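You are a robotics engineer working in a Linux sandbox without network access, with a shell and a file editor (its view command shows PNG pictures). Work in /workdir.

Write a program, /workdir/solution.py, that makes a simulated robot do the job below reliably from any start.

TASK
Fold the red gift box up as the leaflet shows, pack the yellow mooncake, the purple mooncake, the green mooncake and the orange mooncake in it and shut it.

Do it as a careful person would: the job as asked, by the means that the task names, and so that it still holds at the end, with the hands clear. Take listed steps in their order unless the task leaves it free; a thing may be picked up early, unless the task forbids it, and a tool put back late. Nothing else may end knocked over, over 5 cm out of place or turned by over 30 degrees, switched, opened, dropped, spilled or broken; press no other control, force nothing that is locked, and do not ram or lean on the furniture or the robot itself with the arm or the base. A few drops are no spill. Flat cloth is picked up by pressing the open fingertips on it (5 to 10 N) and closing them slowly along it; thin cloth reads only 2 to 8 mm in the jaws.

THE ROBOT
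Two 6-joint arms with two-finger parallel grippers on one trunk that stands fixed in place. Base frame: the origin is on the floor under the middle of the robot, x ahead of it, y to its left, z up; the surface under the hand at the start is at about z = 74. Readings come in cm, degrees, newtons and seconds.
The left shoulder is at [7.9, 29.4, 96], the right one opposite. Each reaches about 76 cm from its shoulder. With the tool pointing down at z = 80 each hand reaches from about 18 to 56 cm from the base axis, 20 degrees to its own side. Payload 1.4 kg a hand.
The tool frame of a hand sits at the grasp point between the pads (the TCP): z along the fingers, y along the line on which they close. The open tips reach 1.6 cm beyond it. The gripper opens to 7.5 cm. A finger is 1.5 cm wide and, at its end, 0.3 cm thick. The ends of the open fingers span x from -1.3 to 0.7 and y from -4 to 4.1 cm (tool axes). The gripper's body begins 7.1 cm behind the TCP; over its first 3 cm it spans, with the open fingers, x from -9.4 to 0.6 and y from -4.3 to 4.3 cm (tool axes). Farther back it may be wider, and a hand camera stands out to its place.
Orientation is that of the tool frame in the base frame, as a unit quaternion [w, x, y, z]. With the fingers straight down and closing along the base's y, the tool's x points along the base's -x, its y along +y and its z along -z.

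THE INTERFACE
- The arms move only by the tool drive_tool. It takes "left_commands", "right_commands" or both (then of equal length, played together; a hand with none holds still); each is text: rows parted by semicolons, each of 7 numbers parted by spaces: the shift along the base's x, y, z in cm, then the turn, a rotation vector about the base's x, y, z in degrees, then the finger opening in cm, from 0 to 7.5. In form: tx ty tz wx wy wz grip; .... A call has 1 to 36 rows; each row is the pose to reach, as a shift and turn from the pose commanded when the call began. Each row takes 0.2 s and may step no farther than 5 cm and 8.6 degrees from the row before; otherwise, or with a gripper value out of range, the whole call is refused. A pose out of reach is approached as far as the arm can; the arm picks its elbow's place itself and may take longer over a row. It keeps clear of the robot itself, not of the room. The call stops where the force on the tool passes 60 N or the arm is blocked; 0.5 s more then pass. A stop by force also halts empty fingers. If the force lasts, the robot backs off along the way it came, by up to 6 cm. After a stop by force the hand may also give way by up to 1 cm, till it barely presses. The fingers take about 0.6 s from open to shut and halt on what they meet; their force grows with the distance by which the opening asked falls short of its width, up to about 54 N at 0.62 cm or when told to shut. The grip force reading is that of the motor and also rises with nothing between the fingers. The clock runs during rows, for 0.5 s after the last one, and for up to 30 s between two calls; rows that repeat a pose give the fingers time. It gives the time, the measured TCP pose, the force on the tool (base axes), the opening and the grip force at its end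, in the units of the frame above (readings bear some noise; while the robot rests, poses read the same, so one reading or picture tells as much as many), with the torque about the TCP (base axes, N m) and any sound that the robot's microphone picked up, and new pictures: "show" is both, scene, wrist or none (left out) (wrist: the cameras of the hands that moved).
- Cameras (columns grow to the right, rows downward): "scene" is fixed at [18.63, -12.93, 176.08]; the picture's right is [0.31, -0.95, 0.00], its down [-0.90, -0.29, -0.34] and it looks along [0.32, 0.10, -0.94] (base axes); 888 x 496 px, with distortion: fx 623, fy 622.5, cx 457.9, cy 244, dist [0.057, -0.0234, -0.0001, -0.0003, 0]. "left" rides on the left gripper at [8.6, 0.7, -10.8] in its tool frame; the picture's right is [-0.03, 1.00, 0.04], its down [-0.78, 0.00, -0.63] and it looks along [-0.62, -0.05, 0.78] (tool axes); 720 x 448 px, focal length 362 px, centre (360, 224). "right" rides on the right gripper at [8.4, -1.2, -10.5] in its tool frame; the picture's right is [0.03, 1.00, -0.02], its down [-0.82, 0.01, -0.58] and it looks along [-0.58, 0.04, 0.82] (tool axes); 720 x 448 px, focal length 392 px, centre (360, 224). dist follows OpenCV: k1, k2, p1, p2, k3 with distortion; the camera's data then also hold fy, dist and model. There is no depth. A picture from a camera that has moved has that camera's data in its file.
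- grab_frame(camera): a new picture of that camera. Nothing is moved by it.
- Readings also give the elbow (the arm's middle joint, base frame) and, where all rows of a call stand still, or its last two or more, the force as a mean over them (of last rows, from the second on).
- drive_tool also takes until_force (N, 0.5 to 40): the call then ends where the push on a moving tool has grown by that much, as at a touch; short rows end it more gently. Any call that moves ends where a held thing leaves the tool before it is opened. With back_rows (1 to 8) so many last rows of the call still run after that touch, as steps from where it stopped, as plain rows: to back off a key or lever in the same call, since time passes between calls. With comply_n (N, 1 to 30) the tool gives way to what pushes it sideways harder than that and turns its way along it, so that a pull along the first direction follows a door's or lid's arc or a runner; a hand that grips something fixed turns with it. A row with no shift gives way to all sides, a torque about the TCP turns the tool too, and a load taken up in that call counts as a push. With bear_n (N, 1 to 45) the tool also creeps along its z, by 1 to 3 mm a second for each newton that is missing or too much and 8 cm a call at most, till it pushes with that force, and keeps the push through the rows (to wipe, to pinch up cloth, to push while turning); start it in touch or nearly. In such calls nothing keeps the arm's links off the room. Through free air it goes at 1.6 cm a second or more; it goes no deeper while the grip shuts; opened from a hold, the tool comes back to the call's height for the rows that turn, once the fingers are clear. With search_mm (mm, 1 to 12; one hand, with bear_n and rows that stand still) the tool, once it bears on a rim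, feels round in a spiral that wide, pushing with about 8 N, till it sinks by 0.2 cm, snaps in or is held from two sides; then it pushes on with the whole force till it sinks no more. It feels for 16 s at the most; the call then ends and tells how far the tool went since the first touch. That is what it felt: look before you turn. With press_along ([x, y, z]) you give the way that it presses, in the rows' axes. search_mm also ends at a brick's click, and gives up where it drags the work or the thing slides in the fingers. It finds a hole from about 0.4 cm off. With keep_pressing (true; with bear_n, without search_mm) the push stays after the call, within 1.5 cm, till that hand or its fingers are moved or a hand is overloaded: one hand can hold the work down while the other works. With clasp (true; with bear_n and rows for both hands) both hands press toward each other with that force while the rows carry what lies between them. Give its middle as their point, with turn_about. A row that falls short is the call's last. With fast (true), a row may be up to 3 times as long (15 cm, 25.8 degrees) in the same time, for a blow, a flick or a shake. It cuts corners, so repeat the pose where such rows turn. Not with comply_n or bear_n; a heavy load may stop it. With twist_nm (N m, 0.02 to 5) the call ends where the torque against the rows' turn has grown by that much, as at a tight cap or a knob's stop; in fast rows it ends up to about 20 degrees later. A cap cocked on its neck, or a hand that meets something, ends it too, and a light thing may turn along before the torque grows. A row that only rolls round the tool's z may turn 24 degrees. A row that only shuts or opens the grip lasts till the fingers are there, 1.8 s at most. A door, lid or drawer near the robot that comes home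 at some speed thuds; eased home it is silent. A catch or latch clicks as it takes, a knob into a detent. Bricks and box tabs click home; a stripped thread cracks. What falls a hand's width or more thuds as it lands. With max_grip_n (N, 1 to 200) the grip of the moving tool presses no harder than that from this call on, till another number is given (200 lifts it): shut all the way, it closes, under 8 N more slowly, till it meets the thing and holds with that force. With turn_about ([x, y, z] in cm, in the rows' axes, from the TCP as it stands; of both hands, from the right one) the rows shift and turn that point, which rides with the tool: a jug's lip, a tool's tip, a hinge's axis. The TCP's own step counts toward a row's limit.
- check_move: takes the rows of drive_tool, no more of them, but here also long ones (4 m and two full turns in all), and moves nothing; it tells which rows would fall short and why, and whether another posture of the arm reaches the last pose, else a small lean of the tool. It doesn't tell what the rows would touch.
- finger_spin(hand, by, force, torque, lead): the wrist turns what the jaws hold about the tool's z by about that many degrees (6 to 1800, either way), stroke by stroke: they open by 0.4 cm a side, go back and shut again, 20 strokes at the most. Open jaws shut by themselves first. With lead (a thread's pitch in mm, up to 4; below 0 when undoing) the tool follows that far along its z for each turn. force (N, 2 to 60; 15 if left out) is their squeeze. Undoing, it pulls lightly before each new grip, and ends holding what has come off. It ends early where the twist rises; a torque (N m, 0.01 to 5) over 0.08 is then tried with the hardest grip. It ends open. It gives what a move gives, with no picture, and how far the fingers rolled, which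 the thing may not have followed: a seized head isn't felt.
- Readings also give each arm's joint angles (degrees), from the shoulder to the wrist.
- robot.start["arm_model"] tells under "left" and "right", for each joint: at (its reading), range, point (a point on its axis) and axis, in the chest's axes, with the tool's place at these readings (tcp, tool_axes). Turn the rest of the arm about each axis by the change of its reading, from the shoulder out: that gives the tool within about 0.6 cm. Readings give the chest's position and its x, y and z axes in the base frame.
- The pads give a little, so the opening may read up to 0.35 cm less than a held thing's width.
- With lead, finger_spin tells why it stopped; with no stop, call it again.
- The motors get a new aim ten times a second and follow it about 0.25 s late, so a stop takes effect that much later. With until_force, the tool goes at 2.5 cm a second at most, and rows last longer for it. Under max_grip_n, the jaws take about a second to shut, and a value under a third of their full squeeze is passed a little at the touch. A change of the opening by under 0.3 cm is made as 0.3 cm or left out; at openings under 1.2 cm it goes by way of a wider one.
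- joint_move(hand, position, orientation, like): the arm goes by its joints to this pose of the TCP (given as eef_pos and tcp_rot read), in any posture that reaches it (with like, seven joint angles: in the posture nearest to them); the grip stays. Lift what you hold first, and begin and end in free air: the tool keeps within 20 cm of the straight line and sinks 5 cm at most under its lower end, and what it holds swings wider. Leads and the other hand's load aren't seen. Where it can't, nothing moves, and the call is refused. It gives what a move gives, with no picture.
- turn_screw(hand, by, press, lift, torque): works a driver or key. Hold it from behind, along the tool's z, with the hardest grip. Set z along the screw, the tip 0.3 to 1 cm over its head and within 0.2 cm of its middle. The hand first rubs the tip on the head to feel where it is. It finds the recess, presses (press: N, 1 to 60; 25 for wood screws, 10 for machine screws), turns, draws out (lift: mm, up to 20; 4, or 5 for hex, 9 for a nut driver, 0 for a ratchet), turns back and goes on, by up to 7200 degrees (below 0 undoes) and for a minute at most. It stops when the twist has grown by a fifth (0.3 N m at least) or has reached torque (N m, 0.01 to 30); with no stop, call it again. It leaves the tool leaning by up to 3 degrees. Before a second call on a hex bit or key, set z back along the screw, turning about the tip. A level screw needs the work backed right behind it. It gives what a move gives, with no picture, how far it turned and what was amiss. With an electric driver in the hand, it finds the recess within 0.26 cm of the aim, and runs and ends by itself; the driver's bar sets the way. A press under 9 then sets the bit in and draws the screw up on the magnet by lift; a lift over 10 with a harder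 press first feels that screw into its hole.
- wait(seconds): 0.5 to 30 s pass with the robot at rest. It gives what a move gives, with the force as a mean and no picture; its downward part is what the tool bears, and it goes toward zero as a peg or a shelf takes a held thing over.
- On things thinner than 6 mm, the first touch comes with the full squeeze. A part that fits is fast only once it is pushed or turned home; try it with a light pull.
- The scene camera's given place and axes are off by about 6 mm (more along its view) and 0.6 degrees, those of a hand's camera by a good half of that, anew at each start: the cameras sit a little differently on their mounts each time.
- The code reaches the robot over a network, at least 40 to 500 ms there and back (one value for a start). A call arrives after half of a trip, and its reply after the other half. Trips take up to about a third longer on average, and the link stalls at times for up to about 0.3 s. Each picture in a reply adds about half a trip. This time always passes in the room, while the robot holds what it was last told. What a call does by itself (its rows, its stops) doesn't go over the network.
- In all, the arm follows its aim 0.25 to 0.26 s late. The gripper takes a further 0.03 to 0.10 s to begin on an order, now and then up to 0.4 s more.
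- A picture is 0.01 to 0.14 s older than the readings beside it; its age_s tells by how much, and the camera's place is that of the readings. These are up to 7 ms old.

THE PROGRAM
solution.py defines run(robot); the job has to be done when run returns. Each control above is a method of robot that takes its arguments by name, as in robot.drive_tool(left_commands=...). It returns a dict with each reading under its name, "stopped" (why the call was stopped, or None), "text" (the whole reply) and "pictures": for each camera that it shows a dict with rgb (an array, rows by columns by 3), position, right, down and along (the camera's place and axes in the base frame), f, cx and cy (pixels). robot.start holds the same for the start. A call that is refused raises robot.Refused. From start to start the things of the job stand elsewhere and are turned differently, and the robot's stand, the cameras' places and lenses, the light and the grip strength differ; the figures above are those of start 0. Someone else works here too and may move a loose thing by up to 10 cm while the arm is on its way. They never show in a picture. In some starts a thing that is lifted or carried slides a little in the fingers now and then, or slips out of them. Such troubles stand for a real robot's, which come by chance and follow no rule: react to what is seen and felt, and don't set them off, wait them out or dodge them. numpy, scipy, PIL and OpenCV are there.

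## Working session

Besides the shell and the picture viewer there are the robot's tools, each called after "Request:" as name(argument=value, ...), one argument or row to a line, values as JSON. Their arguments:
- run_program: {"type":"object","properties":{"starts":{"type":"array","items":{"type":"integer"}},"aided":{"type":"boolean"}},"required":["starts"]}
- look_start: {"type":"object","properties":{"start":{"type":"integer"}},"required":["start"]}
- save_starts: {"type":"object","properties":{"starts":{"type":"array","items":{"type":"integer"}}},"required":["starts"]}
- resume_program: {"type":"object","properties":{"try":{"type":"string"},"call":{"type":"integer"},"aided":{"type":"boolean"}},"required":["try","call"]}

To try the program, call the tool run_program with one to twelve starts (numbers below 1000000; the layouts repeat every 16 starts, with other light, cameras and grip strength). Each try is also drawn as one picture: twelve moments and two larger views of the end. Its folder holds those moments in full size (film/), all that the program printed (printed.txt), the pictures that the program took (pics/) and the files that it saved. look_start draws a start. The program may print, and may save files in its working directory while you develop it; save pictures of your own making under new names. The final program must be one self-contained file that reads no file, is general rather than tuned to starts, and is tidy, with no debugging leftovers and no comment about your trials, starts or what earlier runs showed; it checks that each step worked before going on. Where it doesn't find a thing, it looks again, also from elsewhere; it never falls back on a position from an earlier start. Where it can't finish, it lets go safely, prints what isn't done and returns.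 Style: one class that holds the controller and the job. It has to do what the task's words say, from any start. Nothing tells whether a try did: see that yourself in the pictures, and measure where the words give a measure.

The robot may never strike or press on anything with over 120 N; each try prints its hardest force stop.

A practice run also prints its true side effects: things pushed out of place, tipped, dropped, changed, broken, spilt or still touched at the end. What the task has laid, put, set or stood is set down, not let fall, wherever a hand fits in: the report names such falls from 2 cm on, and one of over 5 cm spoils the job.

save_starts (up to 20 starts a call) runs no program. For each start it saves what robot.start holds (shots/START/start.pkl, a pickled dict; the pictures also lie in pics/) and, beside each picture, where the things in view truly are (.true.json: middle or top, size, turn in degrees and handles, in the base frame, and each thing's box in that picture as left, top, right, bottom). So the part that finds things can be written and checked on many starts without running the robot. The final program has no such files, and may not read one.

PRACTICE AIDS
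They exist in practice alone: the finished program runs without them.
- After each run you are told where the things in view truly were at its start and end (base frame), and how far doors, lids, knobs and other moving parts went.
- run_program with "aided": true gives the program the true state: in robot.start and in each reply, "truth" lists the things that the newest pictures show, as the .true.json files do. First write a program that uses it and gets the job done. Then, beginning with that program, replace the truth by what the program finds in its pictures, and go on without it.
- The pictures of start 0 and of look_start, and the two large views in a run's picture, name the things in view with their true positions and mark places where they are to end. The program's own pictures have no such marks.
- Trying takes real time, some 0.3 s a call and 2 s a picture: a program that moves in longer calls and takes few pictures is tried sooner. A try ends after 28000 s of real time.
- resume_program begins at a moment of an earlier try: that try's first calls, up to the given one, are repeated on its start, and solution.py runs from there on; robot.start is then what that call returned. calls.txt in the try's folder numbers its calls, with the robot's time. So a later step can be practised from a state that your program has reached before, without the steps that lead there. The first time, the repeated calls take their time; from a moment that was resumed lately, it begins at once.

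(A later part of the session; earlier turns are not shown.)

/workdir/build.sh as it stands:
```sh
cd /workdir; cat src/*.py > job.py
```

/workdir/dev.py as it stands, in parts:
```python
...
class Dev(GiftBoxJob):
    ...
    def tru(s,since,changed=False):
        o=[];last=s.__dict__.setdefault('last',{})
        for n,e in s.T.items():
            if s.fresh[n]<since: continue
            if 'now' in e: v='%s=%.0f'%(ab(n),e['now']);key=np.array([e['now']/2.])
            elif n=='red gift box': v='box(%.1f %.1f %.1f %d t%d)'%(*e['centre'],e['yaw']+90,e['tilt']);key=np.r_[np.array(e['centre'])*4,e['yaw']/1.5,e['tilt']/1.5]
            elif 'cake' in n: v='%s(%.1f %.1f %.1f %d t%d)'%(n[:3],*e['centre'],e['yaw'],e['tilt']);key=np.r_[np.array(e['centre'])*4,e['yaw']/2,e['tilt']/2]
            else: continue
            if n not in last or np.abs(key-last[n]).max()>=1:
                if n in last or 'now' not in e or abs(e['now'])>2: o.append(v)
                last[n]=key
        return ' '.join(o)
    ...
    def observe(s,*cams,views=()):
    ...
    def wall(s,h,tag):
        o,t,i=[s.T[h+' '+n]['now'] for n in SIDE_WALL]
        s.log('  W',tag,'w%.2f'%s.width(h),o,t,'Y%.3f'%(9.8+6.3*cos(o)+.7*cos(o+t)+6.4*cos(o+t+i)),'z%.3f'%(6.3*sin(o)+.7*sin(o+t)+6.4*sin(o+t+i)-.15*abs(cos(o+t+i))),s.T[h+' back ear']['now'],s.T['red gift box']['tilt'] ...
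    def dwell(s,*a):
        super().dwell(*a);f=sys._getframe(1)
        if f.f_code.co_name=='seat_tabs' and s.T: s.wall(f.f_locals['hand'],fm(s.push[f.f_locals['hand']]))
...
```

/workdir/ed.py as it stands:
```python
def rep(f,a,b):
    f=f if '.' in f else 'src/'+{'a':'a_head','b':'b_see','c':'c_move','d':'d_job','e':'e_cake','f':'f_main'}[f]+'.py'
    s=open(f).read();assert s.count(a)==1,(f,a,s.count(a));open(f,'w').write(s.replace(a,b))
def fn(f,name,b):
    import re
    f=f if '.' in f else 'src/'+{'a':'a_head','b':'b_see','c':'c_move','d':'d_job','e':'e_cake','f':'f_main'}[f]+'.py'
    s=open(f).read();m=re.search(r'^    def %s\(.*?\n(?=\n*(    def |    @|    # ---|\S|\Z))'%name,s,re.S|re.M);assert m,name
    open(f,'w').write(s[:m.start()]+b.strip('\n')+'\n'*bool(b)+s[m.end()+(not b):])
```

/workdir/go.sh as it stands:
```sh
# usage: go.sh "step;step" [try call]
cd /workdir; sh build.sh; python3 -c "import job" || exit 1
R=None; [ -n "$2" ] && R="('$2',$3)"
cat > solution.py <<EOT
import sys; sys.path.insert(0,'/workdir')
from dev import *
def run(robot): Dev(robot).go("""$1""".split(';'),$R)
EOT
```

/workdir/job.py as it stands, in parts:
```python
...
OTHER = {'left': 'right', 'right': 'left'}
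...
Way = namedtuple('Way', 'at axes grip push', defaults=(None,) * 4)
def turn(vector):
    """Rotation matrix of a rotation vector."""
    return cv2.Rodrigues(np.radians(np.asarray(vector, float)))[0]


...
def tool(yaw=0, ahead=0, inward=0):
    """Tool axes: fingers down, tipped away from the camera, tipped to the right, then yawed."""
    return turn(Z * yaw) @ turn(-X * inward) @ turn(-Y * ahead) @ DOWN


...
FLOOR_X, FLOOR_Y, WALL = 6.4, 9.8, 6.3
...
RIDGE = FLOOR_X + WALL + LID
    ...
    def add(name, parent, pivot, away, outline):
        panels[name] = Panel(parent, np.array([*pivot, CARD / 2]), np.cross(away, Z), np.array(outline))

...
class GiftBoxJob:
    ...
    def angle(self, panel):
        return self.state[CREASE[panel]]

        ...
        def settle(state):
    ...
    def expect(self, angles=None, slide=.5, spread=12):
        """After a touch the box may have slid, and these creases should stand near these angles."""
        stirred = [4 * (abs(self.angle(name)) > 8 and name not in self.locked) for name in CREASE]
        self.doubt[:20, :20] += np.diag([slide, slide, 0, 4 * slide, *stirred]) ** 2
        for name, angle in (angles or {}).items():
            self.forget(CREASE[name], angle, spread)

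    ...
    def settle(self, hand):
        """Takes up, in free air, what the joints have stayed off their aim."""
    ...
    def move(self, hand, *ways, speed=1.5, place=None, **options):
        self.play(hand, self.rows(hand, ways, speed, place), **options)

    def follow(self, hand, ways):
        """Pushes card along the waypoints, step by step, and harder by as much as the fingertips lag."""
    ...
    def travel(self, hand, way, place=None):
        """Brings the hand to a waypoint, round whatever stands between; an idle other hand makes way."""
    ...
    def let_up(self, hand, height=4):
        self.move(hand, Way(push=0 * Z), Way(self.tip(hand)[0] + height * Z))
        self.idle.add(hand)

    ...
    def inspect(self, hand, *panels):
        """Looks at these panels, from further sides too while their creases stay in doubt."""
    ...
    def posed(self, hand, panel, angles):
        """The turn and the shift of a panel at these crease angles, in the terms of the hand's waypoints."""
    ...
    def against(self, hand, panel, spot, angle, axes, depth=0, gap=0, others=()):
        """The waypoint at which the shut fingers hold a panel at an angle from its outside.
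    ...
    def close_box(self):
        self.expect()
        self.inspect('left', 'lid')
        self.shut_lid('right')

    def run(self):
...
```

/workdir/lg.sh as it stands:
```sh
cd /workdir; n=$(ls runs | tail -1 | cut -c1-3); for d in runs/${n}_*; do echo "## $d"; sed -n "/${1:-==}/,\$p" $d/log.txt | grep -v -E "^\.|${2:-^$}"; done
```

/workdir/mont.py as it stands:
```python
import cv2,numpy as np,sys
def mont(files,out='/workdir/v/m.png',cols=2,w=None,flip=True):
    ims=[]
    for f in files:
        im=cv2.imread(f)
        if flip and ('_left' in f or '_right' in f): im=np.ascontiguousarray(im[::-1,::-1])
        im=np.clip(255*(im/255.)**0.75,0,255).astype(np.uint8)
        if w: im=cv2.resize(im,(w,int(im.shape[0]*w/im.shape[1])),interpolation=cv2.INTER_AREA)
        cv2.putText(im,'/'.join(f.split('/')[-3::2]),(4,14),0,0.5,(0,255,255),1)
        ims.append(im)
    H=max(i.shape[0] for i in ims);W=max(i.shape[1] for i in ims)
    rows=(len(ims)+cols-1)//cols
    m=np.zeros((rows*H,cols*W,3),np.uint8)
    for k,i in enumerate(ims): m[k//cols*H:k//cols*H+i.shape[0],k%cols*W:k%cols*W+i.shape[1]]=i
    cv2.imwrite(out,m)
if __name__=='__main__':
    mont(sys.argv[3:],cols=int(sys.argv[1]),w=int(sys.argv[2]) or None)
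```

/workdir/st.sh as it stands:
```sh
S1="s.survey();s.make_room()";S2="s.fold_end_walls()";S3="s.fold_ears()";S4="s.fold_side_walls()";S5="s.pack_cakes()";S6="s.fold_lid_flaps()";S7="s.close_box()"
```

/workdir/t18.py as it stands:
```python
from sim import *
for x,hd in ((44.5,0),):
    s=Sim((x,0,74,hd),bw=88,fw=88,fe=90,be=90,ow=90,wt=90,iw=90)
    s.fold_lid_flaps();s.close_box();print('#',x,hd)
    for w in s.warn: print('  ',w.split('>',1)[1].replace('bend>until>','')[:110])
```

```bash
cd /workdir && sed -n '/close_box/,$p' runs/089_start0/log.txt | cut -c1-130 | head -32; grep -E "^(69[89]|700) " runs/089_start0/joints.txt | cut -c1-200; ls runs/089_start0/pics | tail -12
```

```text
== s.close_box() from call 694 t 1241.0
 695 travel l 0.0,6.9,25.7 e -0.2,0.2,-0.3 w7.5   LIM34 
 697 OBS ls 0.88 0.0,-0.4,-0.2,0.8 fw=89 bw=88 tf=56 lfe=90 lbe=90 llw=104 low=89 lwt=87 liw=93(90) rfe=90 rbe=90 rlw=103 row=89 r
 698 travel r 5.5,4.7,24.5 e -0.1,0.2,-0.3 w4.5   LIM34 
 699 shut_lid r 5.8,4.5,23.1 e 0.2,0.0,0.2 w4.5   
 700 shut_lid r -4.4,4.6,13.6 e -0.5,0.1,-0.1 w4.5   tf=65
 701 travel l -13.3,4.5,6.5 e -0.3,0.5,-0.7 w0.0   LIM34 
 704 OBS rls 0.57 -0.1,-0.6,-0.2,0.3 fw=89 bw=90 lid=51(-0) tf=56(65) lfe=90 lbe=90 llw=104? low=89 lwt=87 liw=93(90) rfe=90 rbe=9
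 705 shut_lid r -5.8,4.8,12.3 e -1.6,0.3,-1.1 w4.5   
 706 follow l -9.6,3.8,7.4 e 0.4,-0.2,0.2 w0.0 F0.5  
 707 follow l -6.9,3.9,8.1 e 1.6,-0.1,0.9 w0.0 F3.1  
 708 follow l -6.0,3.8,8.0 e 1.5,-0.2,0.8 w0.0 F2.0  
 709 follow l -4.9,3.8,8.0 e 1.6,-0.2,0.8 w0.0 F2.0  
 710 follow l -3.9,3.7,8.2 e 1.7,-0.3,1.0 w0.0 F2.0  
 711 follow l -4.0,3.8,8.0 e 1.5,-0.2,0.8 w0.0 F2.0  
 712 follow r -6.5,5.1,11.0 e -2.1,0.6,-1.4 w4.5 F3.5  
 713 follow r -5.5,4.9,10.3 e -1.0,0.4,-0.9 w4.5 F1.5  
 714 follow r -5.8,4.9,9.7 e -0.7,0.4,-0.7 w4.5 F1.5  
 715 follow r -6.1,4.7,8.8 e -0.6,0.2,-0.6 w4.5 F1.5  
 716 shut_lid l -10.9,3.9,7.5 e 0.1,-0.1,0.3 w0.0   
 717 follow r -6.8,5.3,6.9 e -1.0,0.8,-1.4 w4.5 F3.5  
 718 follow r -6.4,5.0,6.5 e -0.5,0.5,-0.8 w4.5 F1.5  
 719 shut_lid r -8.3,7.3,2.3 e -2.4,2.8,-4.3 w4.5   box(44.8 0.3 74.2 1 t0) yel(42.5 3.9 75.5 -89 t0) pur(42.8 -3.1 75.5 -89 t0) g
.721 let_up r -8.4,7.5,6.2 e -0.0,0.3,-0.1 w4.5   
 722 travel r -4.8,6.9,20.7 e -0.0,-0.1,0.1 w7.5   tf=60
 724 OBS rs 0.73 -0.2,-0.5,-0.2,0.1 fw=89 bw=88 tf=116(60) lfe=90 lbe=90 llw=103 low=89 lwt=87 liw=93(90) rfe=90 rbe=90 rlw=108(10
698 travel right 16.72 40.5 -35.31 -27.89 52.33 61.36 16.6 40.9 -35.5 -27.0 52.4 62.0 -1.0 -1.0 1.0 -1.0 1.0 1.0 0.0 0.0 0.0
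699 shut_lid right 16.74 39.86 -29.68 -32.92 52.32 61.33 16.6 40.1 -30.5 -32.4 52.5 61.9 -0.95 -1.0 1.0 -1.0 0.98 0.93 0.0 0.0 0.0
700 shut_lid right 27.43 25.54 6.39 -51.81 33.5 55.82 27.5 25.2 7.1 -51.7 33.8 55.3 1.0 -0.32 1.0 -1.0 -1.0 -1.0 -0.6 0.0 -0.8
755_scene.json
755_scene.png
760_right.json
760_right.png
761_left.json
761_left.png
762_scene.json
762_scene.png
781_right.json
781_right.png
782_scene.json
782_scene.png
```

```bash
cd /workdir && python3 - <<'E'
from ed import *
fn('d','shut_lid','''
    def shut_lid(self, hand):
        """One hand lowers the lid while the other steers the tuck in behind the front wall."""
        helper = OTHER[hand]

        def lowering(lid, force=0, gap=0):
            axes = tool(-90, np.interp(lid, (0, 50, 90), (50, 35, 28)))
            way = self.against(hand, 'lid', (RIDGE - 2, 4.5), lid, axes, gap=gap)
            return way._replace(push=force * self.posed(hand, 'lid', {'lid': lid})[0][:, 2])

        def steering(x, force=0):
            return Way(np.array([x, 4, WALL + .9]), tool(-90, 36, -19), 0, force * X)

        start = self.angle('lid')
        first = lowering(start, 0, 1.5)
        self.travel(hand, first._replace(at=first.at + (0, 5, 2)))
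        self.move(hand, first)
        self.move(hand, *(lowering(lid, 1) for lid in np.linspace(start, 53, 8)), speed=.6)
        self.travel(helper, steering(-13))
        self.expect({'lid': 53})
        self.observe(hand, helper, 'scene')
        self.move(hand, lowering(54, 3))
        self.follow(helper, (steering(x, force) for x, force in ((-10, .5), (-8.5, 3.5), (-7.5, 4), (-6.5, 4), (-5.6, 4), (-5.5, 4))))
        self.follow(hand, (lowering(lid, 3.5) for lid in (58, 64, 70, 76)))
        self.move(helper, steering(-11))
        self.follow(hand, (lowering(lid, 3.5) for lid in (82, 88)))
        self.move(hand, lowering(92, 20))
        self.dwell(10)
        self.let_up(hand)
        self.idle.add(helper)
        self.expect({'lid': 89, 'tuck flap': 91})
        self.inspect(hand, 'lid')
''')
E
python3 - <<'E'
import re
s=open('/workdir/dev.py').read()
s=s.replace("""            elif 'cake' in n: v=""","""            elif 'cake' in n and 'red gift box' in s.T and np.linalg.norm(np.subtract(e['centre'],s.T['red gift box']['centre']))<8 and n.split()[0] not in s.carried.values():
                b=s.T['red gift box'];p=np.subtract(e['centre'],b['centre'])@turn(Z*(b['yaw']+90));v='%s[%.1f %.1f %.1f]'%(n[:3],*p);key=p*1.5
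            elif 'cake' in n: v=""")
open('/workdir/dev.py','w').write(s)
E
sh build.sh; python3 t18.py | tail -8; . ./st.sh; sh go.sh "$S7" 089_start0 694
```

```text
   twist l  miss 0.0cm 8deg
   inspect>travel l  miss 4.5cm 38deg
   fold_wing>inspect>travel l  miss 6.3cm 60deg
   inspect>travel r  miss 1.0cm 25deg
   inspect>travel r  miss 1.0cm 25deg
   fold_wing>inspect>travel r  miss 6.3cm 60deg
   inspect>travel l  miss 1.0cm 25deg
   shut_lid>inspect>travel r  miss 0.0cm 8deg
```

Request:
resume_program(
  try="089_start0",
  call=694,
  aided=true,
)

```text
start 0: the program ran to its end; ended at 1240 s after 1 calls; force stops 0; side effects: none; picture: runs/090_start0/film.png
truly, at the start (base frame, cm): red gift box middle [41.1, 4.8, 74.2], turned -88.0 degrees; yellow mooncake middle [48.2, 31.4, 75.2], turned -49.0 degrees; red gift box inside top [41.5, 4.8, 74.3], turned -88.0 degrees; purple mooncake middle [59.1, -26.0, 75.2], turned -62.0 degrees; green mooncake middle [50.6, 41.9, 75.2], turned 158.0 degrees; orange mooncake middle [30.7, -20.9, 75.2], turned 83.0 degrees; red gift box right front ear middle [32.0, -7.8, 74.2], turned to -0.0 degrees (shut 90.0, open 0.0); red gift box front wall middle [31.6, 4.5, 74.2], turned to 0.0 degrees (shut 90.0, open 0.0); red gift box left front ear middle [31.3, 16.9, 74.2], turned to -0.0 degrees (shut 90.0, open 0.0); red gift box left wall top middle [40.6, 21.3, 74.2], turned to 0.0 degrees (shut 90.0, open 0.0); red gift box left outer wall middle [40.7, 17.8, 74.2], turned to 0.0 degrees (shut 90.0, open 0.0); red gift box left inner wall middle [40.5, 24.7, 74.2], turned to 0.0 degrees (shut 90.0, open 0.0); red gift box right outer wall middle [41.5, -8.2, 74.2], turned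 to 0.0 degrees (shut 90.0, open 0.0); red gift box right wall top middle [41.6, -11.7, 74.2], turned to 0.0 degrees (shut 90.0, open 0.0); red gift box right inner wall middle [41.7, -15.1, 74.2], turned to 0.0 degrees (shut 90.0, open 0.0); red gift box left back ear middle [50.1, 17.4, 74.2], turned to 0.0 degrees (shut 90.0, open 0.0)
truly, at the end (base frame, cm): red gift box middle [45.2, 0.5, 74.2], turned -91.0 degrees; yellow mooncake middle [42.7, 4.3, 75.5], turned -93.0 degrees; red gift box inside top [45.6, 0.5, 74.3], turned -91.0 degrees; purple mooncake middle [42.5, -2.8, 75.5], turned -91.0 degrees; green mooncake middle [48.2, 3.9, 75.5], turned 88.0 degrees; orange mooncake middle [48.7, -2.9, 75.5], turned -1.0 degrees; red gift box tuck flap middle [49.8, 0.4, 94.5], turned to 58.0 degrees (shut 90.0, open 0.0); red gift box left lid wing middle [49.8, 8.6, 86.9], turned to 103.1 degrees (shut 90.0, open 0.0); red gift box right lid wing middle [49.5, -7.7, 86.9], turned to 103.4 degrees (shut 90.0, open 0.0); red gift box lid middle [51.9, 0.4, 86.7], turned to -1.2 degrees (shut 90.0, open 0.0); red gift box left wall top middle [45.4, 10.0, 80.5], turned to 89.5 degrees (shut 90.0, open 0.0); red gift box right wall top middle [45.0, -9.0, 80.5], turned to 89.8 degrees (shut 90.0, open 0.0); red gift box left inner wall middle [45.4, 9.6, 77.4], turned to 89.8 degrees (shut 90.0, open 0.0); red gift box left outer wall middle [45.4, 10.4, 77.4], turned to 89.6 degrees (shut 90.0, open 0.0); red gift box left front ear middle [41.9, 10.1, 77.2], turned to 89.6 degrees (shut 90.0, open 0.0); red gift box left back ear middle [49.0, 10.0, 77.2], turned to 89.6 degrees (shut 90.0, open 0.0)
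truly, parts that move: red gift box right front ear turns from 90 (shut) to 0 (open) degrees: -0 at the start, -0 to 90.1 on the way, 89.6 at the end; red gift box front wall turns from 90 (shut) to 0 (open) degrees: 0 at the start, 0 to 92.1 on the way, 89.5 at the end; red gift box left front ear turns from 90 (shut) to 0 (open) degrees: -0 at the start, -0 to 90.1 on the way, 89.6 at the end; red gift box left wall top turns from 90 (shut) to 0 (open) degrees: 0 at the start, 0 to 93.5 on the way, 89.5 at the end; red gift box left outer wall turns from 90 (shut) to 0 (open) degrees: 0 at the start, 0 to 90.6 on the way, 89.6 at the end; red gift box left inner wall turns from 90 (shut) to 0 (open) degrees: 0 at the start, 0 to 140.4 on the way, 89.8 at the end; red gift box right outer wall turns from 90 (shut) to 0 (open) degrees: 0 at the start, 0 to 90.5 on the way, 89.6 at the end; red gift box right wall top turns from 90 (shut) to 0 (open) degrees: 0 at the start, 0 to 93.8 on the way, 89.8 at the end
```

```bash
cd /workdir && sh lg.sh == | cut -c1-150
```

```text
## runs/090_start0
== s.close_box() from call 694 t 1234.5
EXC ValueError('operands could not be broadcast together with shapes (3,) (5,) ') [('close_box', 1653), ('inspect', 980), ('travel', 872), ('play', 49
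```

```bash
cd /workdir && sed -i 's/key=p\*1.5/key=np.r_[p*1.5,0,0]/' dev.py
```

```text
(no output)
```

Request:
resume_program(
  try="089_start0",
  call=694,
  aided=true,
)

```text
start 0: the program ran to its end; ended at 1302 s after 36 calls; force stops 0; side effects: none; picture: runs/091_start0/film.png
truly, at the start (base frame, cm): red gift box middle [41.1, 4.8, 74.2], turned -88.0 degrees; yellow mooncake middle [48.2, 31.4, 75.2], turned -49.0 degrees; red gift box inside top [41.5, 4.8, 74.3], turned -88.0 degrees; purple mooncake middle [59.1, -26.0, 75.2], turned -62.0 degrees; green mooncake middle [50.6, 41.9, 75.2], turned 158.0 degrees; orange mooncake middle [30.7, -20.9, 75.2], turned 83.0 degrees; red gift box right front ear middle [32.0, -7.8, 74.2], turned to -0.0 degrees (shut 90.0, open 0.0); red gift box front wall middle [31.6, 4.5, 74.2], turned to 0.0 degrees (shut 90.0, open 0.0); red gift box left front ear middle [31.3, 16.9, 74.2], turned to -0.0 degrees (shut 90.0, open 0.0); red gift box left wall top middle [40.6, 21.3, 74.2], turned to 0.0 degrees (shut 90.0, open 0.0); red gift box left outer wall middle [40.7, 17.8, 74.2], turned to 0.0 degrees (shut 90.0, open 0.0); red gift box left inner wall middle [40.5, 24.7, 74.2], turned to 0.0 degrees (shut 90.0, open 0.0); red gift box right outer wall middle [41.5, -8.2, 74.2], turned to 0.0 degrees (shut 90.0, open 0.0); red gift box right wall top middle [41.6, -11.7, 74.2], turned to 0.0 degrees (shut 90.0, open 0.0); red gift box right inner wall middle [41.7, -15.1, 74.2], turned to 0.0 degrees (shut 90.0, open 0.0); red gift box left back ear middle [50.1, 17.4, 74.2], turned to 0.0 degrees (shut 90.0, open 0.0)
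truly, at the end (base frame, cm): red gift box middle [35.5, 2.2, 74.2], turned -115.0 degrees; yellow mooncake middle [34.9, 6.9, 75.5], turned -118.0 degrees; red gift box inside top [35.8, 2.0, 74.3], turned -115.0 degrees; purple mooncake middle [31.8, 0.1, 75.5], turned -115.0 degrees; green mooncake middle [40.0, 4.1, 75.5], turned 65.0 degrees; orange mooncake middle [37.2, -2.3, 75.5], turned -25.0 degrees; red gift box front wall middle [29.6, 5.0, 77.3], turned to 89.6 degrees (shut 90.0, open 0.0); red gift box left wall top middle [39.5, 10.8, 80.5], turned to 89.5 degrees (shut 90.0, open 0.0); red gift box left front ear middle [36.3, 12.3, 77.2], turned to 89.6 degrees (shut 90.0, open 0.0); red gift box left inner wall middle [39.4, 10.5, 77.4], turned to 89.9 degrees (shut 90.0, open 0.0); red gift box left lid wing middle [41.8, 8.3, 86.5], turned to 102.7 degrees (shut 90.0, open 0.0); red gift box left outer wall middle [39.7, 11.1, 77.4], turned to 89.6 degrees (shut 90.0, open 0.0); red gift box lid middle [40.4, -0.1, 86.7], turned to 6.3 degrees (shut 90.0, open 0.0); red gift box back wall middle [41.2, -0.5, 77.4], turned to 91.2 degrees (shut 90.0, open 0.0); red gift box right wall top middle [31.4, -6.4, 80.5], turned to 89.8 degrees (shut 90.0, open 0.0); red gift box right lid wing middle [34.8, -6.5, 86.5], turned to 103.0 degrees (shut 90.0, open 0.0)
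truly, parts that move: red gift box right front ear turns from 90 (shut) to 0 (open) degrees: -0 at the start, -0 to -0 on the way, -0 at the end; red gift box front wall turns from 90 (shut) to 0 (open) degrees: 0 at the start, 0 to 89.6 on the way, 89.6 at the end; red gift box left front ear turns from 90 (shut) to 0 (open) degrees: -0 at the start, -0 to 89.6 on the way, 89.6 at the end; red gift box left wall top turns from 90 (shut) to 0 (open) degrees: 0 at the start, 0 to 89.5 on the way, 89.5 at the end; red gift box left outer wall turns from 90 (shut) to 0 (open) degrees: 0 at the start, 0 to 89.6 on the way, 89.6 at the end; red gift box left inner wall turns from 90 (shut) to 0 (open) degrees: 0 at the start, 0 to 89.9 on the way, 89.9 at the end; red gift box right outer wall turns from 90 (shut) to 0 (open) degrees: 0 at the start, 0 to 89.6 on the way, 89.6 at the end; red gift box right wall top turns from 90 (shut) to 0 (open) degrees: 0 at the start, 0 to 89.8 on the way, 89.8 at the end
```

```bash
cd /workdir && sh lg.sh == | cut -c1-150
```

```text
## runs/091_start0
== s.close_box() from call 694 t 1234.5
 695 travel l 0.1,6.9,25.6 e -0.1,0.2,-0.4 w7.5   LIM34 yel[-2.6 3.8 1.3] pur[-2.6 -3.3 1.3] gre[2.9 3.5 1.3] ora[3.6 -3.3 1.3]
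 697 OBS ls 0.87 0.1,-0.5,-0.2,0.5 fw=89 bw=88 tf=57 lfe=90 lbe=90 llw=104 low=89 lwt=87 liw=93(90) rfe=90 rbe=90 rlw=102 row=89 rwt=87(90) riw=93 0.0
 699 shut_lid r 10.0,4.2,16.8 e 0.0,-0.3,-0.0 w0.0   
 700 shut_lid r -0.8,4.0,13.8 e 0.3,-0.1,0.3 w0.0   box(40.5 0.7 74.2 -17 t0) lid=10 bw=91
 701 travel l -13.4,4.5,6.5 e -0.4,0.5,-0.7 w0.0   LIM34 
 704 OBS rls 0.17 5.0,-0.7,-0.2,16.5 fw=89 bw=88?(91) lid=53?(9) tf=57? lfe=90 lbe=90 llw=104? low=89 lwt=87 liw=93(90) rfe=90 rbe=90 rlw=102? row=89 
 705 shut_lid r -1.5,4.3,13.2 e -0.3,0.2,-0.2 w0.0   box(39.9 0.8 74.2 -19 t0)
 706 follow l -9.6,3.8,7.5 e 0.4,-0.2,0.3 w0.0 F0.5  box(39.5 0.8 74.2 -20 t0)
 707 follow l -7.0,3.9,8.1 e 1.5,-0.1,0.9 w0.0 F3.0  
 708 follow l -5.9,3.7,8.1 e 1.6,-0.3,0.9 w0.0 F2.0  
 709 follow l -5.2,3.8,7.9 e 1.3,-0.2,0.7 w0.0 F2.0  tf=55
 710 follow l -4.4,3.8,7.7 e 1.2,-0.2,0.5 w0.0 F2.0  tf=51
 711 follow l -4.3,3.9,7.7 e 1.2,-0.1,0.5 w0.0 F2.0  
 712 follow r -2.3,4.5,12.2 e -0.7,0.4,-0.6 w0.0 F3.5  box(39.2 0.9 74.2 -21 t0) tf=46
 713 follow r -2.2,4.5,12.0 e 0.0,0.5,0.2 w0.0 F2.5  
 714 follow r -2.4,4.5,12.0 e 0.4,0.4,1.1 w0.0 F2.7  lid=12 tf=43
 715 follow r -2.8,4.5,10.6 e 0.5,0.4,0.8 w0.0 F4.3  box(39.2 0.9 74.2 -23 t0) lid=16
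 716 shut_lid l -10.9,4.0,7.5 e 0.1,0.0,0.3 w0.0   box(37.5 1.4 74.2 -25 t0) lid=13
 717 follow r -3.8,4.7,8.1 e -0.3,0.6,-0.7 w0.0 F3.5  lid=17
 718 follow r -3.8,4.5,7.3 e 0.0,0.4,-0.3 w0.0 F2.2  box(36.7 1.8 74.2 -24 t0) lid=15
 719 shut_lid r -4.6,4.5,6.5 e -0.8,0.4,-0.4 w0.0   
 721 let_up r -4.4,4.5,10.9 e 0.3,-0.0,0.4 w0.0   box(35.5 2.2 74.2 -25 t0) lid=6 tf=54
 724 OBS rs 0.07 9.8,-2.2,-0.2,24.5 fw=89 bw=88?(91) lid=89?(6) tf=91?(54) lfe=90 lbe=90 llw=104? low=89 lwt=87 liw=93(90) rfe=90 rbe=90 rlw=102? row=
 727 OBS rs 0.10 9.8,-2.2,-0.2,24.5 fw=89 bw=88?(91) lid=89?(6) tf=91?(54) lfe=90 lbe=90 llw=104? low=89 lwt=87 liw=93(90) rfe=90 rbe=90 rlw=102? row=
 730 OBS rs 0.17 9.8,-2.2,-0.2,24.5 fw=89 bw=88?(91) lid=89?(6) tf=91? lfe=90 lbe=90 llw=104? low=89 lwt=87 liw=93(90) rfe=90 rbe=90 rlw=102? row=89 r
```

```bash
cd /workdir && python3 - <<'E'
from ed import *
rep('d',"(RIDGE - 2, 4.5), lid, axes, gap=gap)","(RIDGE - 2, 1), lid, axes, gap=gap)")
rep('d',"return Way(np.array([x, 4, WALL + .9]), tool(-90, 36, -19), 0, force * X)","return Way(np.array([x, -1, WALL + .9]), tool(-90, 36, -19), 0, force * X)")
rep('d','''        first = lowering(start, 0, 1.5)
''','''        first = lowering(start, 0, 1.5)
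        self.travel(helper, Way(np.array([-FLOOR_X - 3, -1, 5]), tool(-35, 42), 0))
        self.move(helper, Way((-FLOOR_X - .8, -1, 4.3)), speed=.7)
''')
rep('d','''        self.travel(helper, steering(-13))
        self.expect({'lid': 53})
''','''        self.expect({'lid': 53})
        self.travel(helper, steering(-13))
''')
E
sh build.sh; python3 t18.py | tail -8; . ./st.sh; sh go.sh "$S7" 089_start0 694
```

```text
   shut_lid>follow l arm:-0.8
   shut_lid>follow l arm:-0.9
   shut_lid>follow r arm:-0.8
   shut_lid>follow r arm:-0.7
   shut_lid>follow r arm:-1.7
   shut_lid>follow r arm:-2.1
   shut_lid l arm:-1.0
   shut_lid>inspect>travel r  miss 0.0cm 8deg
```

Request:
resume_program(
  try="089_start0",
  call=694,
  aided=true,
)

```text
start 0: the program ran to its end; ended at 1275 s after 27 calls; force stops 0; side effects: moon box lid is still touched; moon box flap is still touched; picture: runs/092_start0/film.png
truly, at the start (base frame, cm): red gift box middle [41.1, 4.8, 74.2], turned -88.0 degrees; yellow mooncake middle [48.2, 31.4, 75.2], turned -49.0 degrees; red gift box inside top [41.5, 4.8, 74.3], turned -88.0 degrees; purple mooncake middle [59.1, -26.0, 75.2], turned -62.0 degrees; green mooncake middle [50.6, 41.9, 75.2], turned 158.0 degrees; orange mooncake middle [30.7, -20.9, 75.2], turned 83.0 degrees; red gift box right front ear middle [32.0, -7.8, 74.2], turned to -0.0 degrees (shut 90.0, open 0.0); red gift box front wall middle [31.6, 4.5, 74.2], turned to 0.0 degrees (shut 90.0, open 0.0); red gift box left front ear middle [31.3, 16.9, 74.2], turned to -0.0 degrees (shut 90.0, open 0.0); red gift box left wall top middle [40.6, 21.3, 74.2], turned to 0.0 degrees (shut 90.0, open 0.0); red gift box left outer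 wall middle [40.7, 17.8, 74.2], turned to 0.0 degrees (shut 90.0, open 0.0); red gift box left inner wall middle [40.5, 24.7, 74.2], turned to 0.0 degrees (shut 90.0, open 0.0); red gift box right outer wall middle [41.5, -8.2, 74.2], turned to 0.0 degrees (shut 90.0, open 0.0); red gift box right wall top middle [41.6, -11.7, 74.2], turned to 0.0 degrees (shut 90.0, open 0.0); red gift box right inner wall middle [41.7, -15.1, 74.2], turned to 0.0 degrees (shut 90.0, open 0.0); red gift box left back ear middle [50.1, 17.4, 74.2], turned to 0.0 degrees (shut 90.0, open 0.0)
truly, at the end (base frame, cm): red gift box middle [36.0, 0.8, 74.2], turned -96.0 degrees; yellow mooncake middle [34.4, 4.9, 75.5], turned -98.0 degrees; red gift box inside top [36.4, 0.8, 74.3], turned -96.0 degrees; purple mooncake middle [33.6, -2.6, 75.5], turned -95.0 degrees; orange mooncake middle [39.1, -3.1, 75.5], turned -6.0 degrees; red gift box lid middle [39.3, 0.5, 86.0], turned to 26.2 degrees (shut 90.0, open 0.0); red gift box right lid wing middle [36.4, -7.4, 85.1], turned to 102.9 degrees (shut 90.0, open 0.0); red gift box front wall middle [29.6, 1.5, 77.3], turned to 90.4 degrees (shut 90.0, open 0.0); red gift box back wall middle [42.3, 0.2, 77.4], turned to 91.2 degrees (shut 90.0, open 0.0); red gift box right wall top middle [34.9, -8.6, 80.5], turned to 89.8 degrees (shut 90.0, open 0.0); red gift box right inner wall middle [35.0, -8.2, 77.4], turned to 89.6 degrees (shut 90.0, open 0.0); red gift box tuck flap middle [35.3, 0.9, 94.1], turned to -3.1 degrees (shut 90.0, open 0.0); red gift box right outer wall middle [34.9, -9.0, 77.4], turned to 89.6 degrees (shut 90.0, open 0.0); red gift box left outer wall middle [37.0, 10.6, 77.4], turned to 89.6 degrees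 (shut 90.0, open 0.0); leaflet middle [81.6, 3.7, 87.3], turned -90.0 degrees
truly, parts that move: red gift box right front ear turns from 90 (shut) to 0 (open) degrees: -0 at the start, -0 to -0 on the way, -0 at the end; red gift box front wall turns from 90 (shut) to 0 (open) degrees: 0 at the start, 0 to 90.4 on the way, 90.4 at the end; red gift box left front ear turns from 90 (shut) to 0 (open) degrees: -0 at the start, -0 to 89.6 on the way, 89.6 at the end; red gift box left wall top turns from 90 (shut) to 0 (open) degrees: 0 at the start, 0 to 89.5 on the way, 89.4 at the end; red gift box left outer wall turns from 90 (shut) to 0 (open) degrees: 0 at the start, 0 to 89.6 on the way, 89.6 at the end; red gift box left inner wall turns from 90 (shut) to 0 (open) degrees: 0 at the start, 0 to 89.9 on the way, 89.9 at the end; red gift box right outer wall turns from 90 (shut) to 0 (open) degrees: 0 at the start, 0 to 89.6 on the way, 89.6 at the end; red gift box right wall top turns from 90 (shut) to 0 (open) degrees: 0 at the start, 0 to 89.8 on the way, 89.8 at the end
```

```bash
cd /workdir && sh lg.sh == | cut -c1-150
```

```text
## runs/092_start0
== s.close_box() from call 694 t 1234.5
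 695 travel l 0.1,6.9,25.6 e -0.1,0.2,-0.4 w7.5   LIM34 yel[-2.6 3.8 1.3] pur[-2.6 -3.3 1.3] gre[2.9 3.5 1.3] ora[3.6 -3.3 1.3]
 697 OBS ls 0.87 0.1,-0.5,-0.2,0.5 fw=89 bw=88 tf=57 lfe=90 lbe=90 llw=104 low=89 lwt=87 liw=93(90) rfe=90 rbe=90 rlw=102 row=89 rwt=87(90) riw=93 0.0
 698 travel l -10.0,-0.5,4.3 e -0.6,0.5,-0.7 w0.0   LIM34 
 699 shut_lid l -7.2,-1.2,4.3 e 0.0,-0.2,0.0 w0.0   box(45.4 0.5 74.2 -1 t0)
 700 travel r 10.0,6.1,18.5 e -0.0,0.0,-0.3 w0.0   LIM34 
 701 shut_lid r 10.0,0.9,17.0 e 0.0,-0.2,0.2 w0.0   
 702 shut_lid r 1.0,0.3,14.9 e 2.1,-0.3,1.4 w0.0   lid=31 tf=50
 703 travel l -13.0,-1.0,7.5 e 0.0,-0.0,0.3 w0.0  card:-0.9 box(42.9 0.7 74.2 -1 t0) lid=24 bw=91
 706 OBS rls 0.72 -0.1,-0.5,-0.1,-0.1 fw=89 bw=92 lid=23 tf=54 lfe=90 lbe=90 llw=104? low=89 lwt=87 liw=93(90) rfe=90 rbe=90 rlw=102 row=89 rwt=87(90)
 707 shut_lid r -1.9,0.7,12.6 e 0.2,0.1,-0.2 w0.0   box(37.6 0.6 74.2 -5 t0)
 708 follow l -9.9,-0.8,7.4 e 0.1,0.2,0.2 w0.0 F0.5  box(36.6 0.7 74.2 -5 t0) lid=20
 709 follow l -8.0,-1.5,7.7 e 0.5,-0.5,0.5 w0.0 F3.4  lid=16 tf=48
 710 follow l -6.7,-1.5,7.7 e 0.8,-0.5,0.5 w0.0 F3.3  tf=38
   !! {'left hand out of reach, approached as far as the arm can': 'row 2 (row 2: the arm would meet the other arm; short by 0.4 cm and 1.0 degrees)'}
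 711 follow l -6.5,-1.4,7.6 e -0.0,-0.4,0.4 w0.0 F2.3 arm:-0.1 
   !! {'left hand out of reach, approached as far as the arm can': 'row 1 (row 1: the arm would meet the other arm; short by 2.2 cm and 2.0 degrees)'}
   !! {'left hand out of reach, approached as far as the arm can': 'row 1 (row 1: the arm would meet the other arm; short by 2.6 cm and 2.0 degrees)'}
 713 follow l -6.5,-1.4,7.6 e -0.9,-0.4,0.4 w0.0 F2.3 arm:-0.6 
   !! {'left hand out of reach, approached as far as the arm can': 'row 1 (row 1: the arm would meet the other arm; short by 3.5 cm and 3.0 degrees)'}
 714 follow l -6.5,-1.4,7.6 e -1.0,-0.4,0.4 w0.0 F3.4 arm:-0.6 
 715 follow r -1.9,0.8,12.7 e 0.6,0.2,0.6 w0.0 F3.5 arm:0.3 lid=18 tf=35
 716 follow r -2.4,0.7,12.4 e 0.7,0.1,1.2 w0.0 F4.4 arm:-0.5 lid=20 tf=33
 717 follow r -2.7,0.7,11.1 e 0.9,0.2,0.9 w0.0 F6.2 arm:-0.9 box(36.3 0.8 74.2 -6 t0) lid=26 tf=12
   !! {'right hand out of reach, approached as far as the arm can': 'row 1 (row 1: the arm would meet the other arm; short by 0.6 cm and 1.0 degrees)'
   !! {'right hand out of reach, approached as far as the arm can': 'row 1 (row 1: the arm would meet the other arm; short by 3.4 cm and 6.0 degrees)'
   !! {'right hand out of reach, approached as far as the arm can': 'row 1 (row 1: the arm would meet the other arm; short by 3.3 cm and 6.0 degrees)'
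   !! {'right hand out of reach, approached as far as the arm can': 'row 1 (row 1: the arm would meet the other arm; short by 3.4 cm and 6.0 degrees)'
 721 follow r -2.5,1.1,9.5 e 0.0,0.0,0.0 w0.0 F0.0 arm:-0.9 box(36.0 0.8 74.2 -6 t0) tf=-3
EXC Unfinished('the right hand was stopped: row 1 (row 1: the arm would meet the other arm; short by 3.4 cm and 6.0 degrees)') [('close_box', 1656), (
```

```bash
cd /workdir && ls runs/092_start0/film; cat runs/092_start0/calls.txt | sed -n '695,706p' | cut -c1-60; python3 mont.py 3 600 $(ls runs/092_start0/film/* | sed -n '4,9p')
```

```text
00_1231s.png
01_1231s.png
02_1240s.png
03_1240s.png
04_1240s.png
05_1240s.png
06_1260s.png
07_1260s.png
08_1260s.png
09_1260s.png
10_1275s.png
11_1275s.png
695 1239.7 s drive_tool
696 1239.8 s grab_frame
697 1240.0 s grab_frame
698 1245.6 s drive_tool
699 1247.0 s drive_tool
700 1250.5 s drive_tool
701 1251.9 s drive_tool
702 1257.4 s drive_tool
703 1259.8 s drive_tool
704 1259.9 s grab_frame
705 1260.1 s grab_frame
706 1260.2 s grab_frame
```

View /workdir/v/m.png

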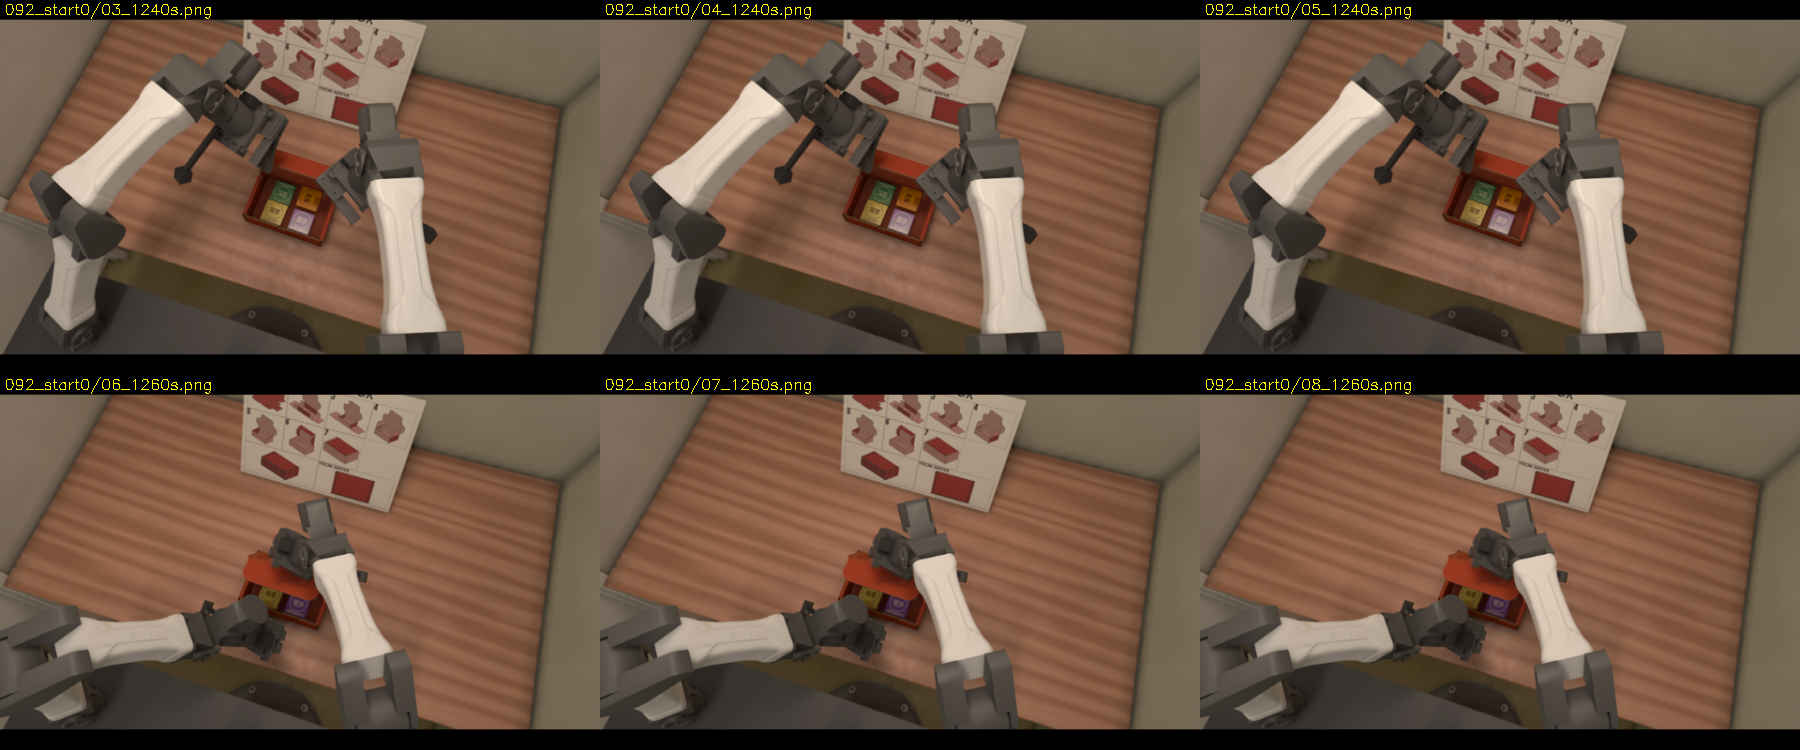

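```bash
cd /workdir && python3 - <<'E'
from ed import *
fn('d','shut_lid','''
    def hold_rim(self, hand):
        """Pins the tray by the top of its side wall, from outside the sweep of the lid."""
        way = Way(np.array([-2.2, 9.1, WALL + .8]), tool(-90, 60), 5)
        self.travel(hand, way._replace(at=way.at + (0, 2, 3)))
        self.move(hand, Way(way.at + .7 * Z), speed=.7)
        self.settle(hand)
        self.move(hand, Way(way.at - .2 * Z), Way(), Way(push=-26 * Z), speed=.4)

    def tuck_in(self, hand):
        """Steers the tuck, and the lid with it, by two fingertips until it is behind the front wall."""
        def steering(lid, tuck, gap=0):
            way = self.against(hand, 'tuck flap', (RIDGE + 3.2, 0), tuck, tool(0, np.interp(lid + tuck, (60, 170), (25, 55))),
                               gap=gap, others={'lid': lid})
            face = self.posed(hand, 'tuck flap', {'lid': lid, 'tuck flap': tuck})[0][:, 2]
            return way._replace(grip=5, push=face * tuck / 20 * (gap <= 0))

        lid, tuck = self.angle('lid'), self.angle('tuck flap')
        self.travel(hand, steering(lid, tuck, 2.5))
        self.settle(hand)
        self.move(hand, steering(lid, tuck, .2), speed=.6)
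        self.follow(hand, (steering(angle, np.interp(angle, (lid, 54), (tuck, 112))) for angle in np.linspace(lid, 70, 15)))
        self.dwell(8)
        self.move(hand, steering(70, 100, .1), steering(66, 100, 3), speed=.6)
        self.expect({'lid': 70, 'tuck flap': 101}, spread=8)
        self.observe(hand, OTHER[hand], 'scene')

    def press_lid(self, hand):
        def pressing(lid, force=0, gap=0):
            way = self.against(hand, 'lid', (RIDGE - 1.8, 0), lid, tool(0, 25), gap=gap)
            return way._replace(grip=5, push=-force * Z)

        start = self.angle('lid')
        self.travel(hand, pressing(start, 0, 2.5))
        self.move(hand, pressing(start), *(pressing(lid, 3) for lid in np.linspace(start, 90, 5)), pressing(91, 15), speed=.5)
        self.dwell(10)
        self.let_up(hand)
        self.expect({'lid': 89, 'tuck flap': 91})
        self.inspect(hand, 'lid')
''')
rep('f',"""        self.shut_lid('right')
""","""        self.hold_rim('right')
        self.tuck_in('left')
        self.press_lid('left')
        self.let_up('right')
""")
E
sh build.sh; python3 t18.py | tail -8; . ./st.sh; sh go.sh "$S7" 089_start0 694
```

```text
   twist l  miss 0.0cm 8deg
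   inspect>travel l  miss 4.5cm 38deg
   fold_wing>inspect>travel l  miss 6.3cm 60deg
   inspect>travel r  miss 1.0cm 25deg
   inspect>travel r  miss 1.0cm 25deg
   fold_wing>inspect>travel r  miss 6.3cm 60deg
   inspect>travel l  miss 1.0cm 25deg
   press_lid>inspect>travel l  miss 0.0cm 8deg
```

Request:
resume_program(
  try="089_start0",
  call=694,
  aided=true,
)

```text
start 0: the program ran to its end; ended at 1324 s after 41 calls; force stops 0; side effects: none; picture: runs/093_start0/film.png
truly, at the start (base frame, cm): red gift box middle [41.1, 4.8, 74.2], turned -88.0 degrees; yellow mooncake middle [48.2, 31.4, 75.2], turned -49.0 degrees; red gift box inside top [41.5, 4.8, 74.3], turned -88.0 degrees; purple mooncake middle [59.1, -26.0, 75.2], turned -62.0 degrees; green mooncake middle [50.6, 41.9, 75.2], turned 158.0 degrees; orange mooncake middle [30.7, -20.9, 75.2], turned 83.0 degrees; red gift box right front ear middle [32.0, -7.8, 74.2], turned to -0.0 degrees (shut 90.0, open 0.0); red gift box front wall middle [31.6, 4.5, 74.2], turned to 0.0 degrees (shut 90.0, open 0.0); red gift box left front ear middle [31.3, 16.9, 74.2], turned to -0.0 degrees (shut 90.0, open 0.0); red gift box left wall top middle [40.6, 21.3, 74.2], turned to 0.0 degrees (shut 90.0, open 0.0); red gift box left outer wall middle [40.7, 17.8, 74.2], turned to 0.0 degrees (shut 90.0, open 0.0); red gift box left inner wall middle [40.5, 24.7, 74.2], turned to 0.0 degrees (shut 90.0, open 0.0); red gift box right outer wall middle [41.5, -8.2, 74.2], turned to 0.0 degrees (shut 90.0, open 0.0); red gift box right wall top middle [41.6, -11.7, 74.2], turned to 0.0 degrees (shut 90.0, open 0.0); red gift box right inner wall middle [41.7, -15.1, 74.2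], turned to 0.0 degrees (shut 90.0, open 0.0); red gift box left back ear middle [50.1, 17.4, 74.2], turned to 0.0 degrees (shut 90.0, open 0.0)
truly, at the end (base frame, cm): red gift box middle [45.7, 0.2, 74.2], turned -93.0 degrees; yellow mooncake middle [43.2, 4.1, 75.5], turned -94.0 degrees; purple mooncake middle [42.9, -3.0, 75.5], turned -93.0 degrees; red gift box right lid wing middle [46.0, -8.0, 84.4], turned to 103.4 degrees (shut 90.0, open 0.0); red gift box right wall top middle [45.2, -9.3, 80.5], turned to 93.9 degrees (shut 90.0, open 0.0); red gift box right outer wall middle [45.2, -9.6, 77.4], turned to 89.6 degrees (shut 90.0, open 0.0); red gift box right inner wall middle [45.2, -8.9, 77.3], turned to 85.4 degrees (shut 90.0, open 0.0); red gift box tuck flap middle [42.1, 0.4, 90.1], turned to 66.4 degrees (shut 90.0, open 0.0); red gift box lid middle [48.4, 0.1, 85.6], turned to 33.9 degrees (shut 90.0, open 0.0); red gift box front wall middle [39.3, 0.6, 77.3], turned to 89.6 degrees (shut 90.0, open 0.0); red gift box left lid wing middle [47.0, 8.3, 84.4], turned to 102.8 degrees (shut 90.0, open 0.0); red gift box back wall middle [52.1, -0.2, 77.4], turned to 91.1 degrees (shut 90.0, open 0.0); red gift box left wall top middle [46.3, 9.7, 80.5], turned to 89.4 degrees (shut 90.0, open 0.0); red gift box left front ear middle [42.8, 9.9, 77.2], turned to 89.6 degrees (shut 90.0, open 0.0); red gift box left inner wall middle [46.3, 9.3, 77.4], turned to 89.9 degrees (shut 90.0, open 0.0); red gift box left outer wall middle [46.3, 10.1, 77.4], turned to 89.6 degrees (shut 90.0, open 0.0)
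truly, parts that move: red gift box right front ear turns from 90 (shut) to 0 (open) degrees: -0 at the start, -0 to -0 on the way, -0 at the end; red gift box front wall turns from 90 (shut) to 0 (open) degrees: 0 at the start, 0 to 89.6 on the way, 89.6 at the end; red gift box left front ear turns from 90 (shut) to 0 (open) degrees: -0 at the start, -0 to 89.6 on the way, 89.6 at the end; red gift box left wall top turns from 90 (shut) to 0 (open) degrees: 0 at the start, 0 to 89.5 on the way, 89.4 at the end; red gift box left outer wall turns from 90 (shut) to 0 (open) degrees: 0 at the start, 0 to 89.6 on the way, 89.6 at the end; red gift box left inner wall turns from 90 (shut) to 0 (open) degrees: 0 at the start, 0 to 89.9 on the way, 89.9 at the end; red gift box right outer wall turns from 90 (shut) to 0 (open) degrees: 0 at the start, 0 to 90.4 on the way, 89.6 at the end; red gift box right wall top turns from 90 (shut) to 0 (open) degrees: 0 at the start, 0 to 95.1 on the way, 93.9 at the end
```

```bash
cd /workdir && sh lg.sh == | cut -c1-150
```

```text
## runs/093_start0
== s.close_box() from call 694 t 1234.5
 695 travel l 0.1,6.9,25.6 e -0.1,0.2,-0.4 w7.5   LIM34 yel[-2.6 3.8 1.3] pur[-2.6 -3.3 1.3] gre[2.9 3.5 1.3] ora[3.6 -3.3 1.3]
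 697 OBS ls 0.87 0.1,-0.5,-0.2,0.5 fw=89 bw=88 tf=57 lfe=90 lbe=90 llw=104 low=89 lwt=87 liw=93(90) rfe=90 rbe=90 rlw=102 row=89 rwt=87(90) riw=93 0.0
 699 hold_rim r -2.3,9.0,7.7 e -0.1,-0.1,-0.1 w5.0   
 700 hold_rim r -2.7,9.2,5.9 e -0.5,0.1,-1.0 w5.0   rwt=94 riw=86
 701 travel l 6.3,-0.1,23.6 e -0.0,-0.2,0.4 w5.0   LIM34 
 702 settle l 6.1,0.1,23.0 e -0.2,0.1,-0.2 w5.0   LIM3 
 703 settle l 6.0,0.2,22.7 e -0.3,0.1,-0.5 w5.0   LIM3 
 704 settle l 5.8,0.3,21.7 e -0.5,0.3,-1.5 w5.0   LIM3 
 705 settle l 6.1,0.2,22.5 e -0.2,0.1,-0.7 w5.0   LIM3 
 706 tuck_in l 4.6,0.3,19.8 e -0.4,0.3,-1.5 w5.0   LIM3 lid=5 tf=61
 707 follow l 3.7,0.3,19.6 e -1.2,0.3,-1.5 w5.0 F2.9  LIM3 lid=7
 708 follow l 3.4,0.3,19.9 e -0.1,0.3,-0.7 w5.0 F1.1  bw=91 tf=65
 709 follow l 2.5,0.4,19.6 e 0.3,0.4,-0.4 w5.0 F1.4  lid=11
 710 follow l 1.6,0.3,19.2 e 0.6,0.3,-0.0 w4.9 F1.6  lid=14 tf=68
 711 follow l 0.7,0.4,18.8 e 0.8,0.4,0.4 w4.9 F1.9  lid=18 tf=72
 712 follow l -0.3,0.4,18.1 e 0.8,0.4,0.6 w4.9 F2.7  lid=23 tf=81
 713 follow l -1.2,0.4,17.1 e 0.8,0.4,0.7 w4.9 F3.6  lid=29 tf=90
 714 follow l -1.9,0.5,16.4 e 0.9,0.5,1.1 w4.9 F4.6  lid=33 tf=98
 715 follow l -2.3,0.6,15.6 e 1.1,0.6,1.6 w4.9 F5.8  lid=40 tf=100
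 716 follow l -2.5,0.6,15.2 e 1.5,0.6,2.3 w4.9 F6.9  lid=45 bw=87
 717 follow l -2.5,0.5,14.9 e 1.9,0.5,3.2 w4.9 F7.3  lid=47 tf=106
 718 follow l -1.8,0.5,15.3 e 2.9,0.5,4.8 w4.9 F6.4  lid=43 bw=85 tf=115
 719 follow l -2.3,0.4,14.9 e 2.8,0.4,5.4 w4.9 F3.6  lid=46
 720 follow l -4.0,-0.0,8.9 e 1.3,-0.0,0.4 w5.0 F3.6  box(45.8 0.3 74.2 -3 t0) lid=21 tf=75
 721 follow l -3.9,-0.2,8.0 e 1.6,-0.2,0.5 w5.0 F3.6  tf=67
 723 tuck_in l -8.4,-0.2,9.2 e 0.4,-0.2,-0.2 w5.0   bw=90
 726 OBS lrs 0.65 -0.3,-0.4,-0.2,1.5 fw=88 bw=92 lid=15(21) tf=87(67) lfe=90 lbe=90 llw=104 low=89 lwt=87 liw=93 rfe=90 rbe=90 rlw=102 row=89 rwt=87(9
 727 travel l 6.0,0.1,17.0 e -0.1,0.1,-0.7 w5.0   LIM3 
 729 press_lid l 1.3,-1.5,9.2 e 5.4,-1.5,3.0 w4.9   lid=60 rlw=115
 731 let_up l 1.8,-1.8,13.6 e 0.5,-0.3,0.5 w5.0   rlw=117
 734 OBS ls 0.80 0.1,-0.5,-0.1,-0.2 fw=88 bw=96(91) lid=56(60) tf=75(67) lfe=90 lbe=90 llw=104? low=89 lwt=87 liw=93 rfe=90 rbe=90 rlw=102?(117) row=8
 735 let_up r -3.0,8.8,10.0 e -0.3,-0.2,0.1 w5.0   lid=34 rlw=103
```

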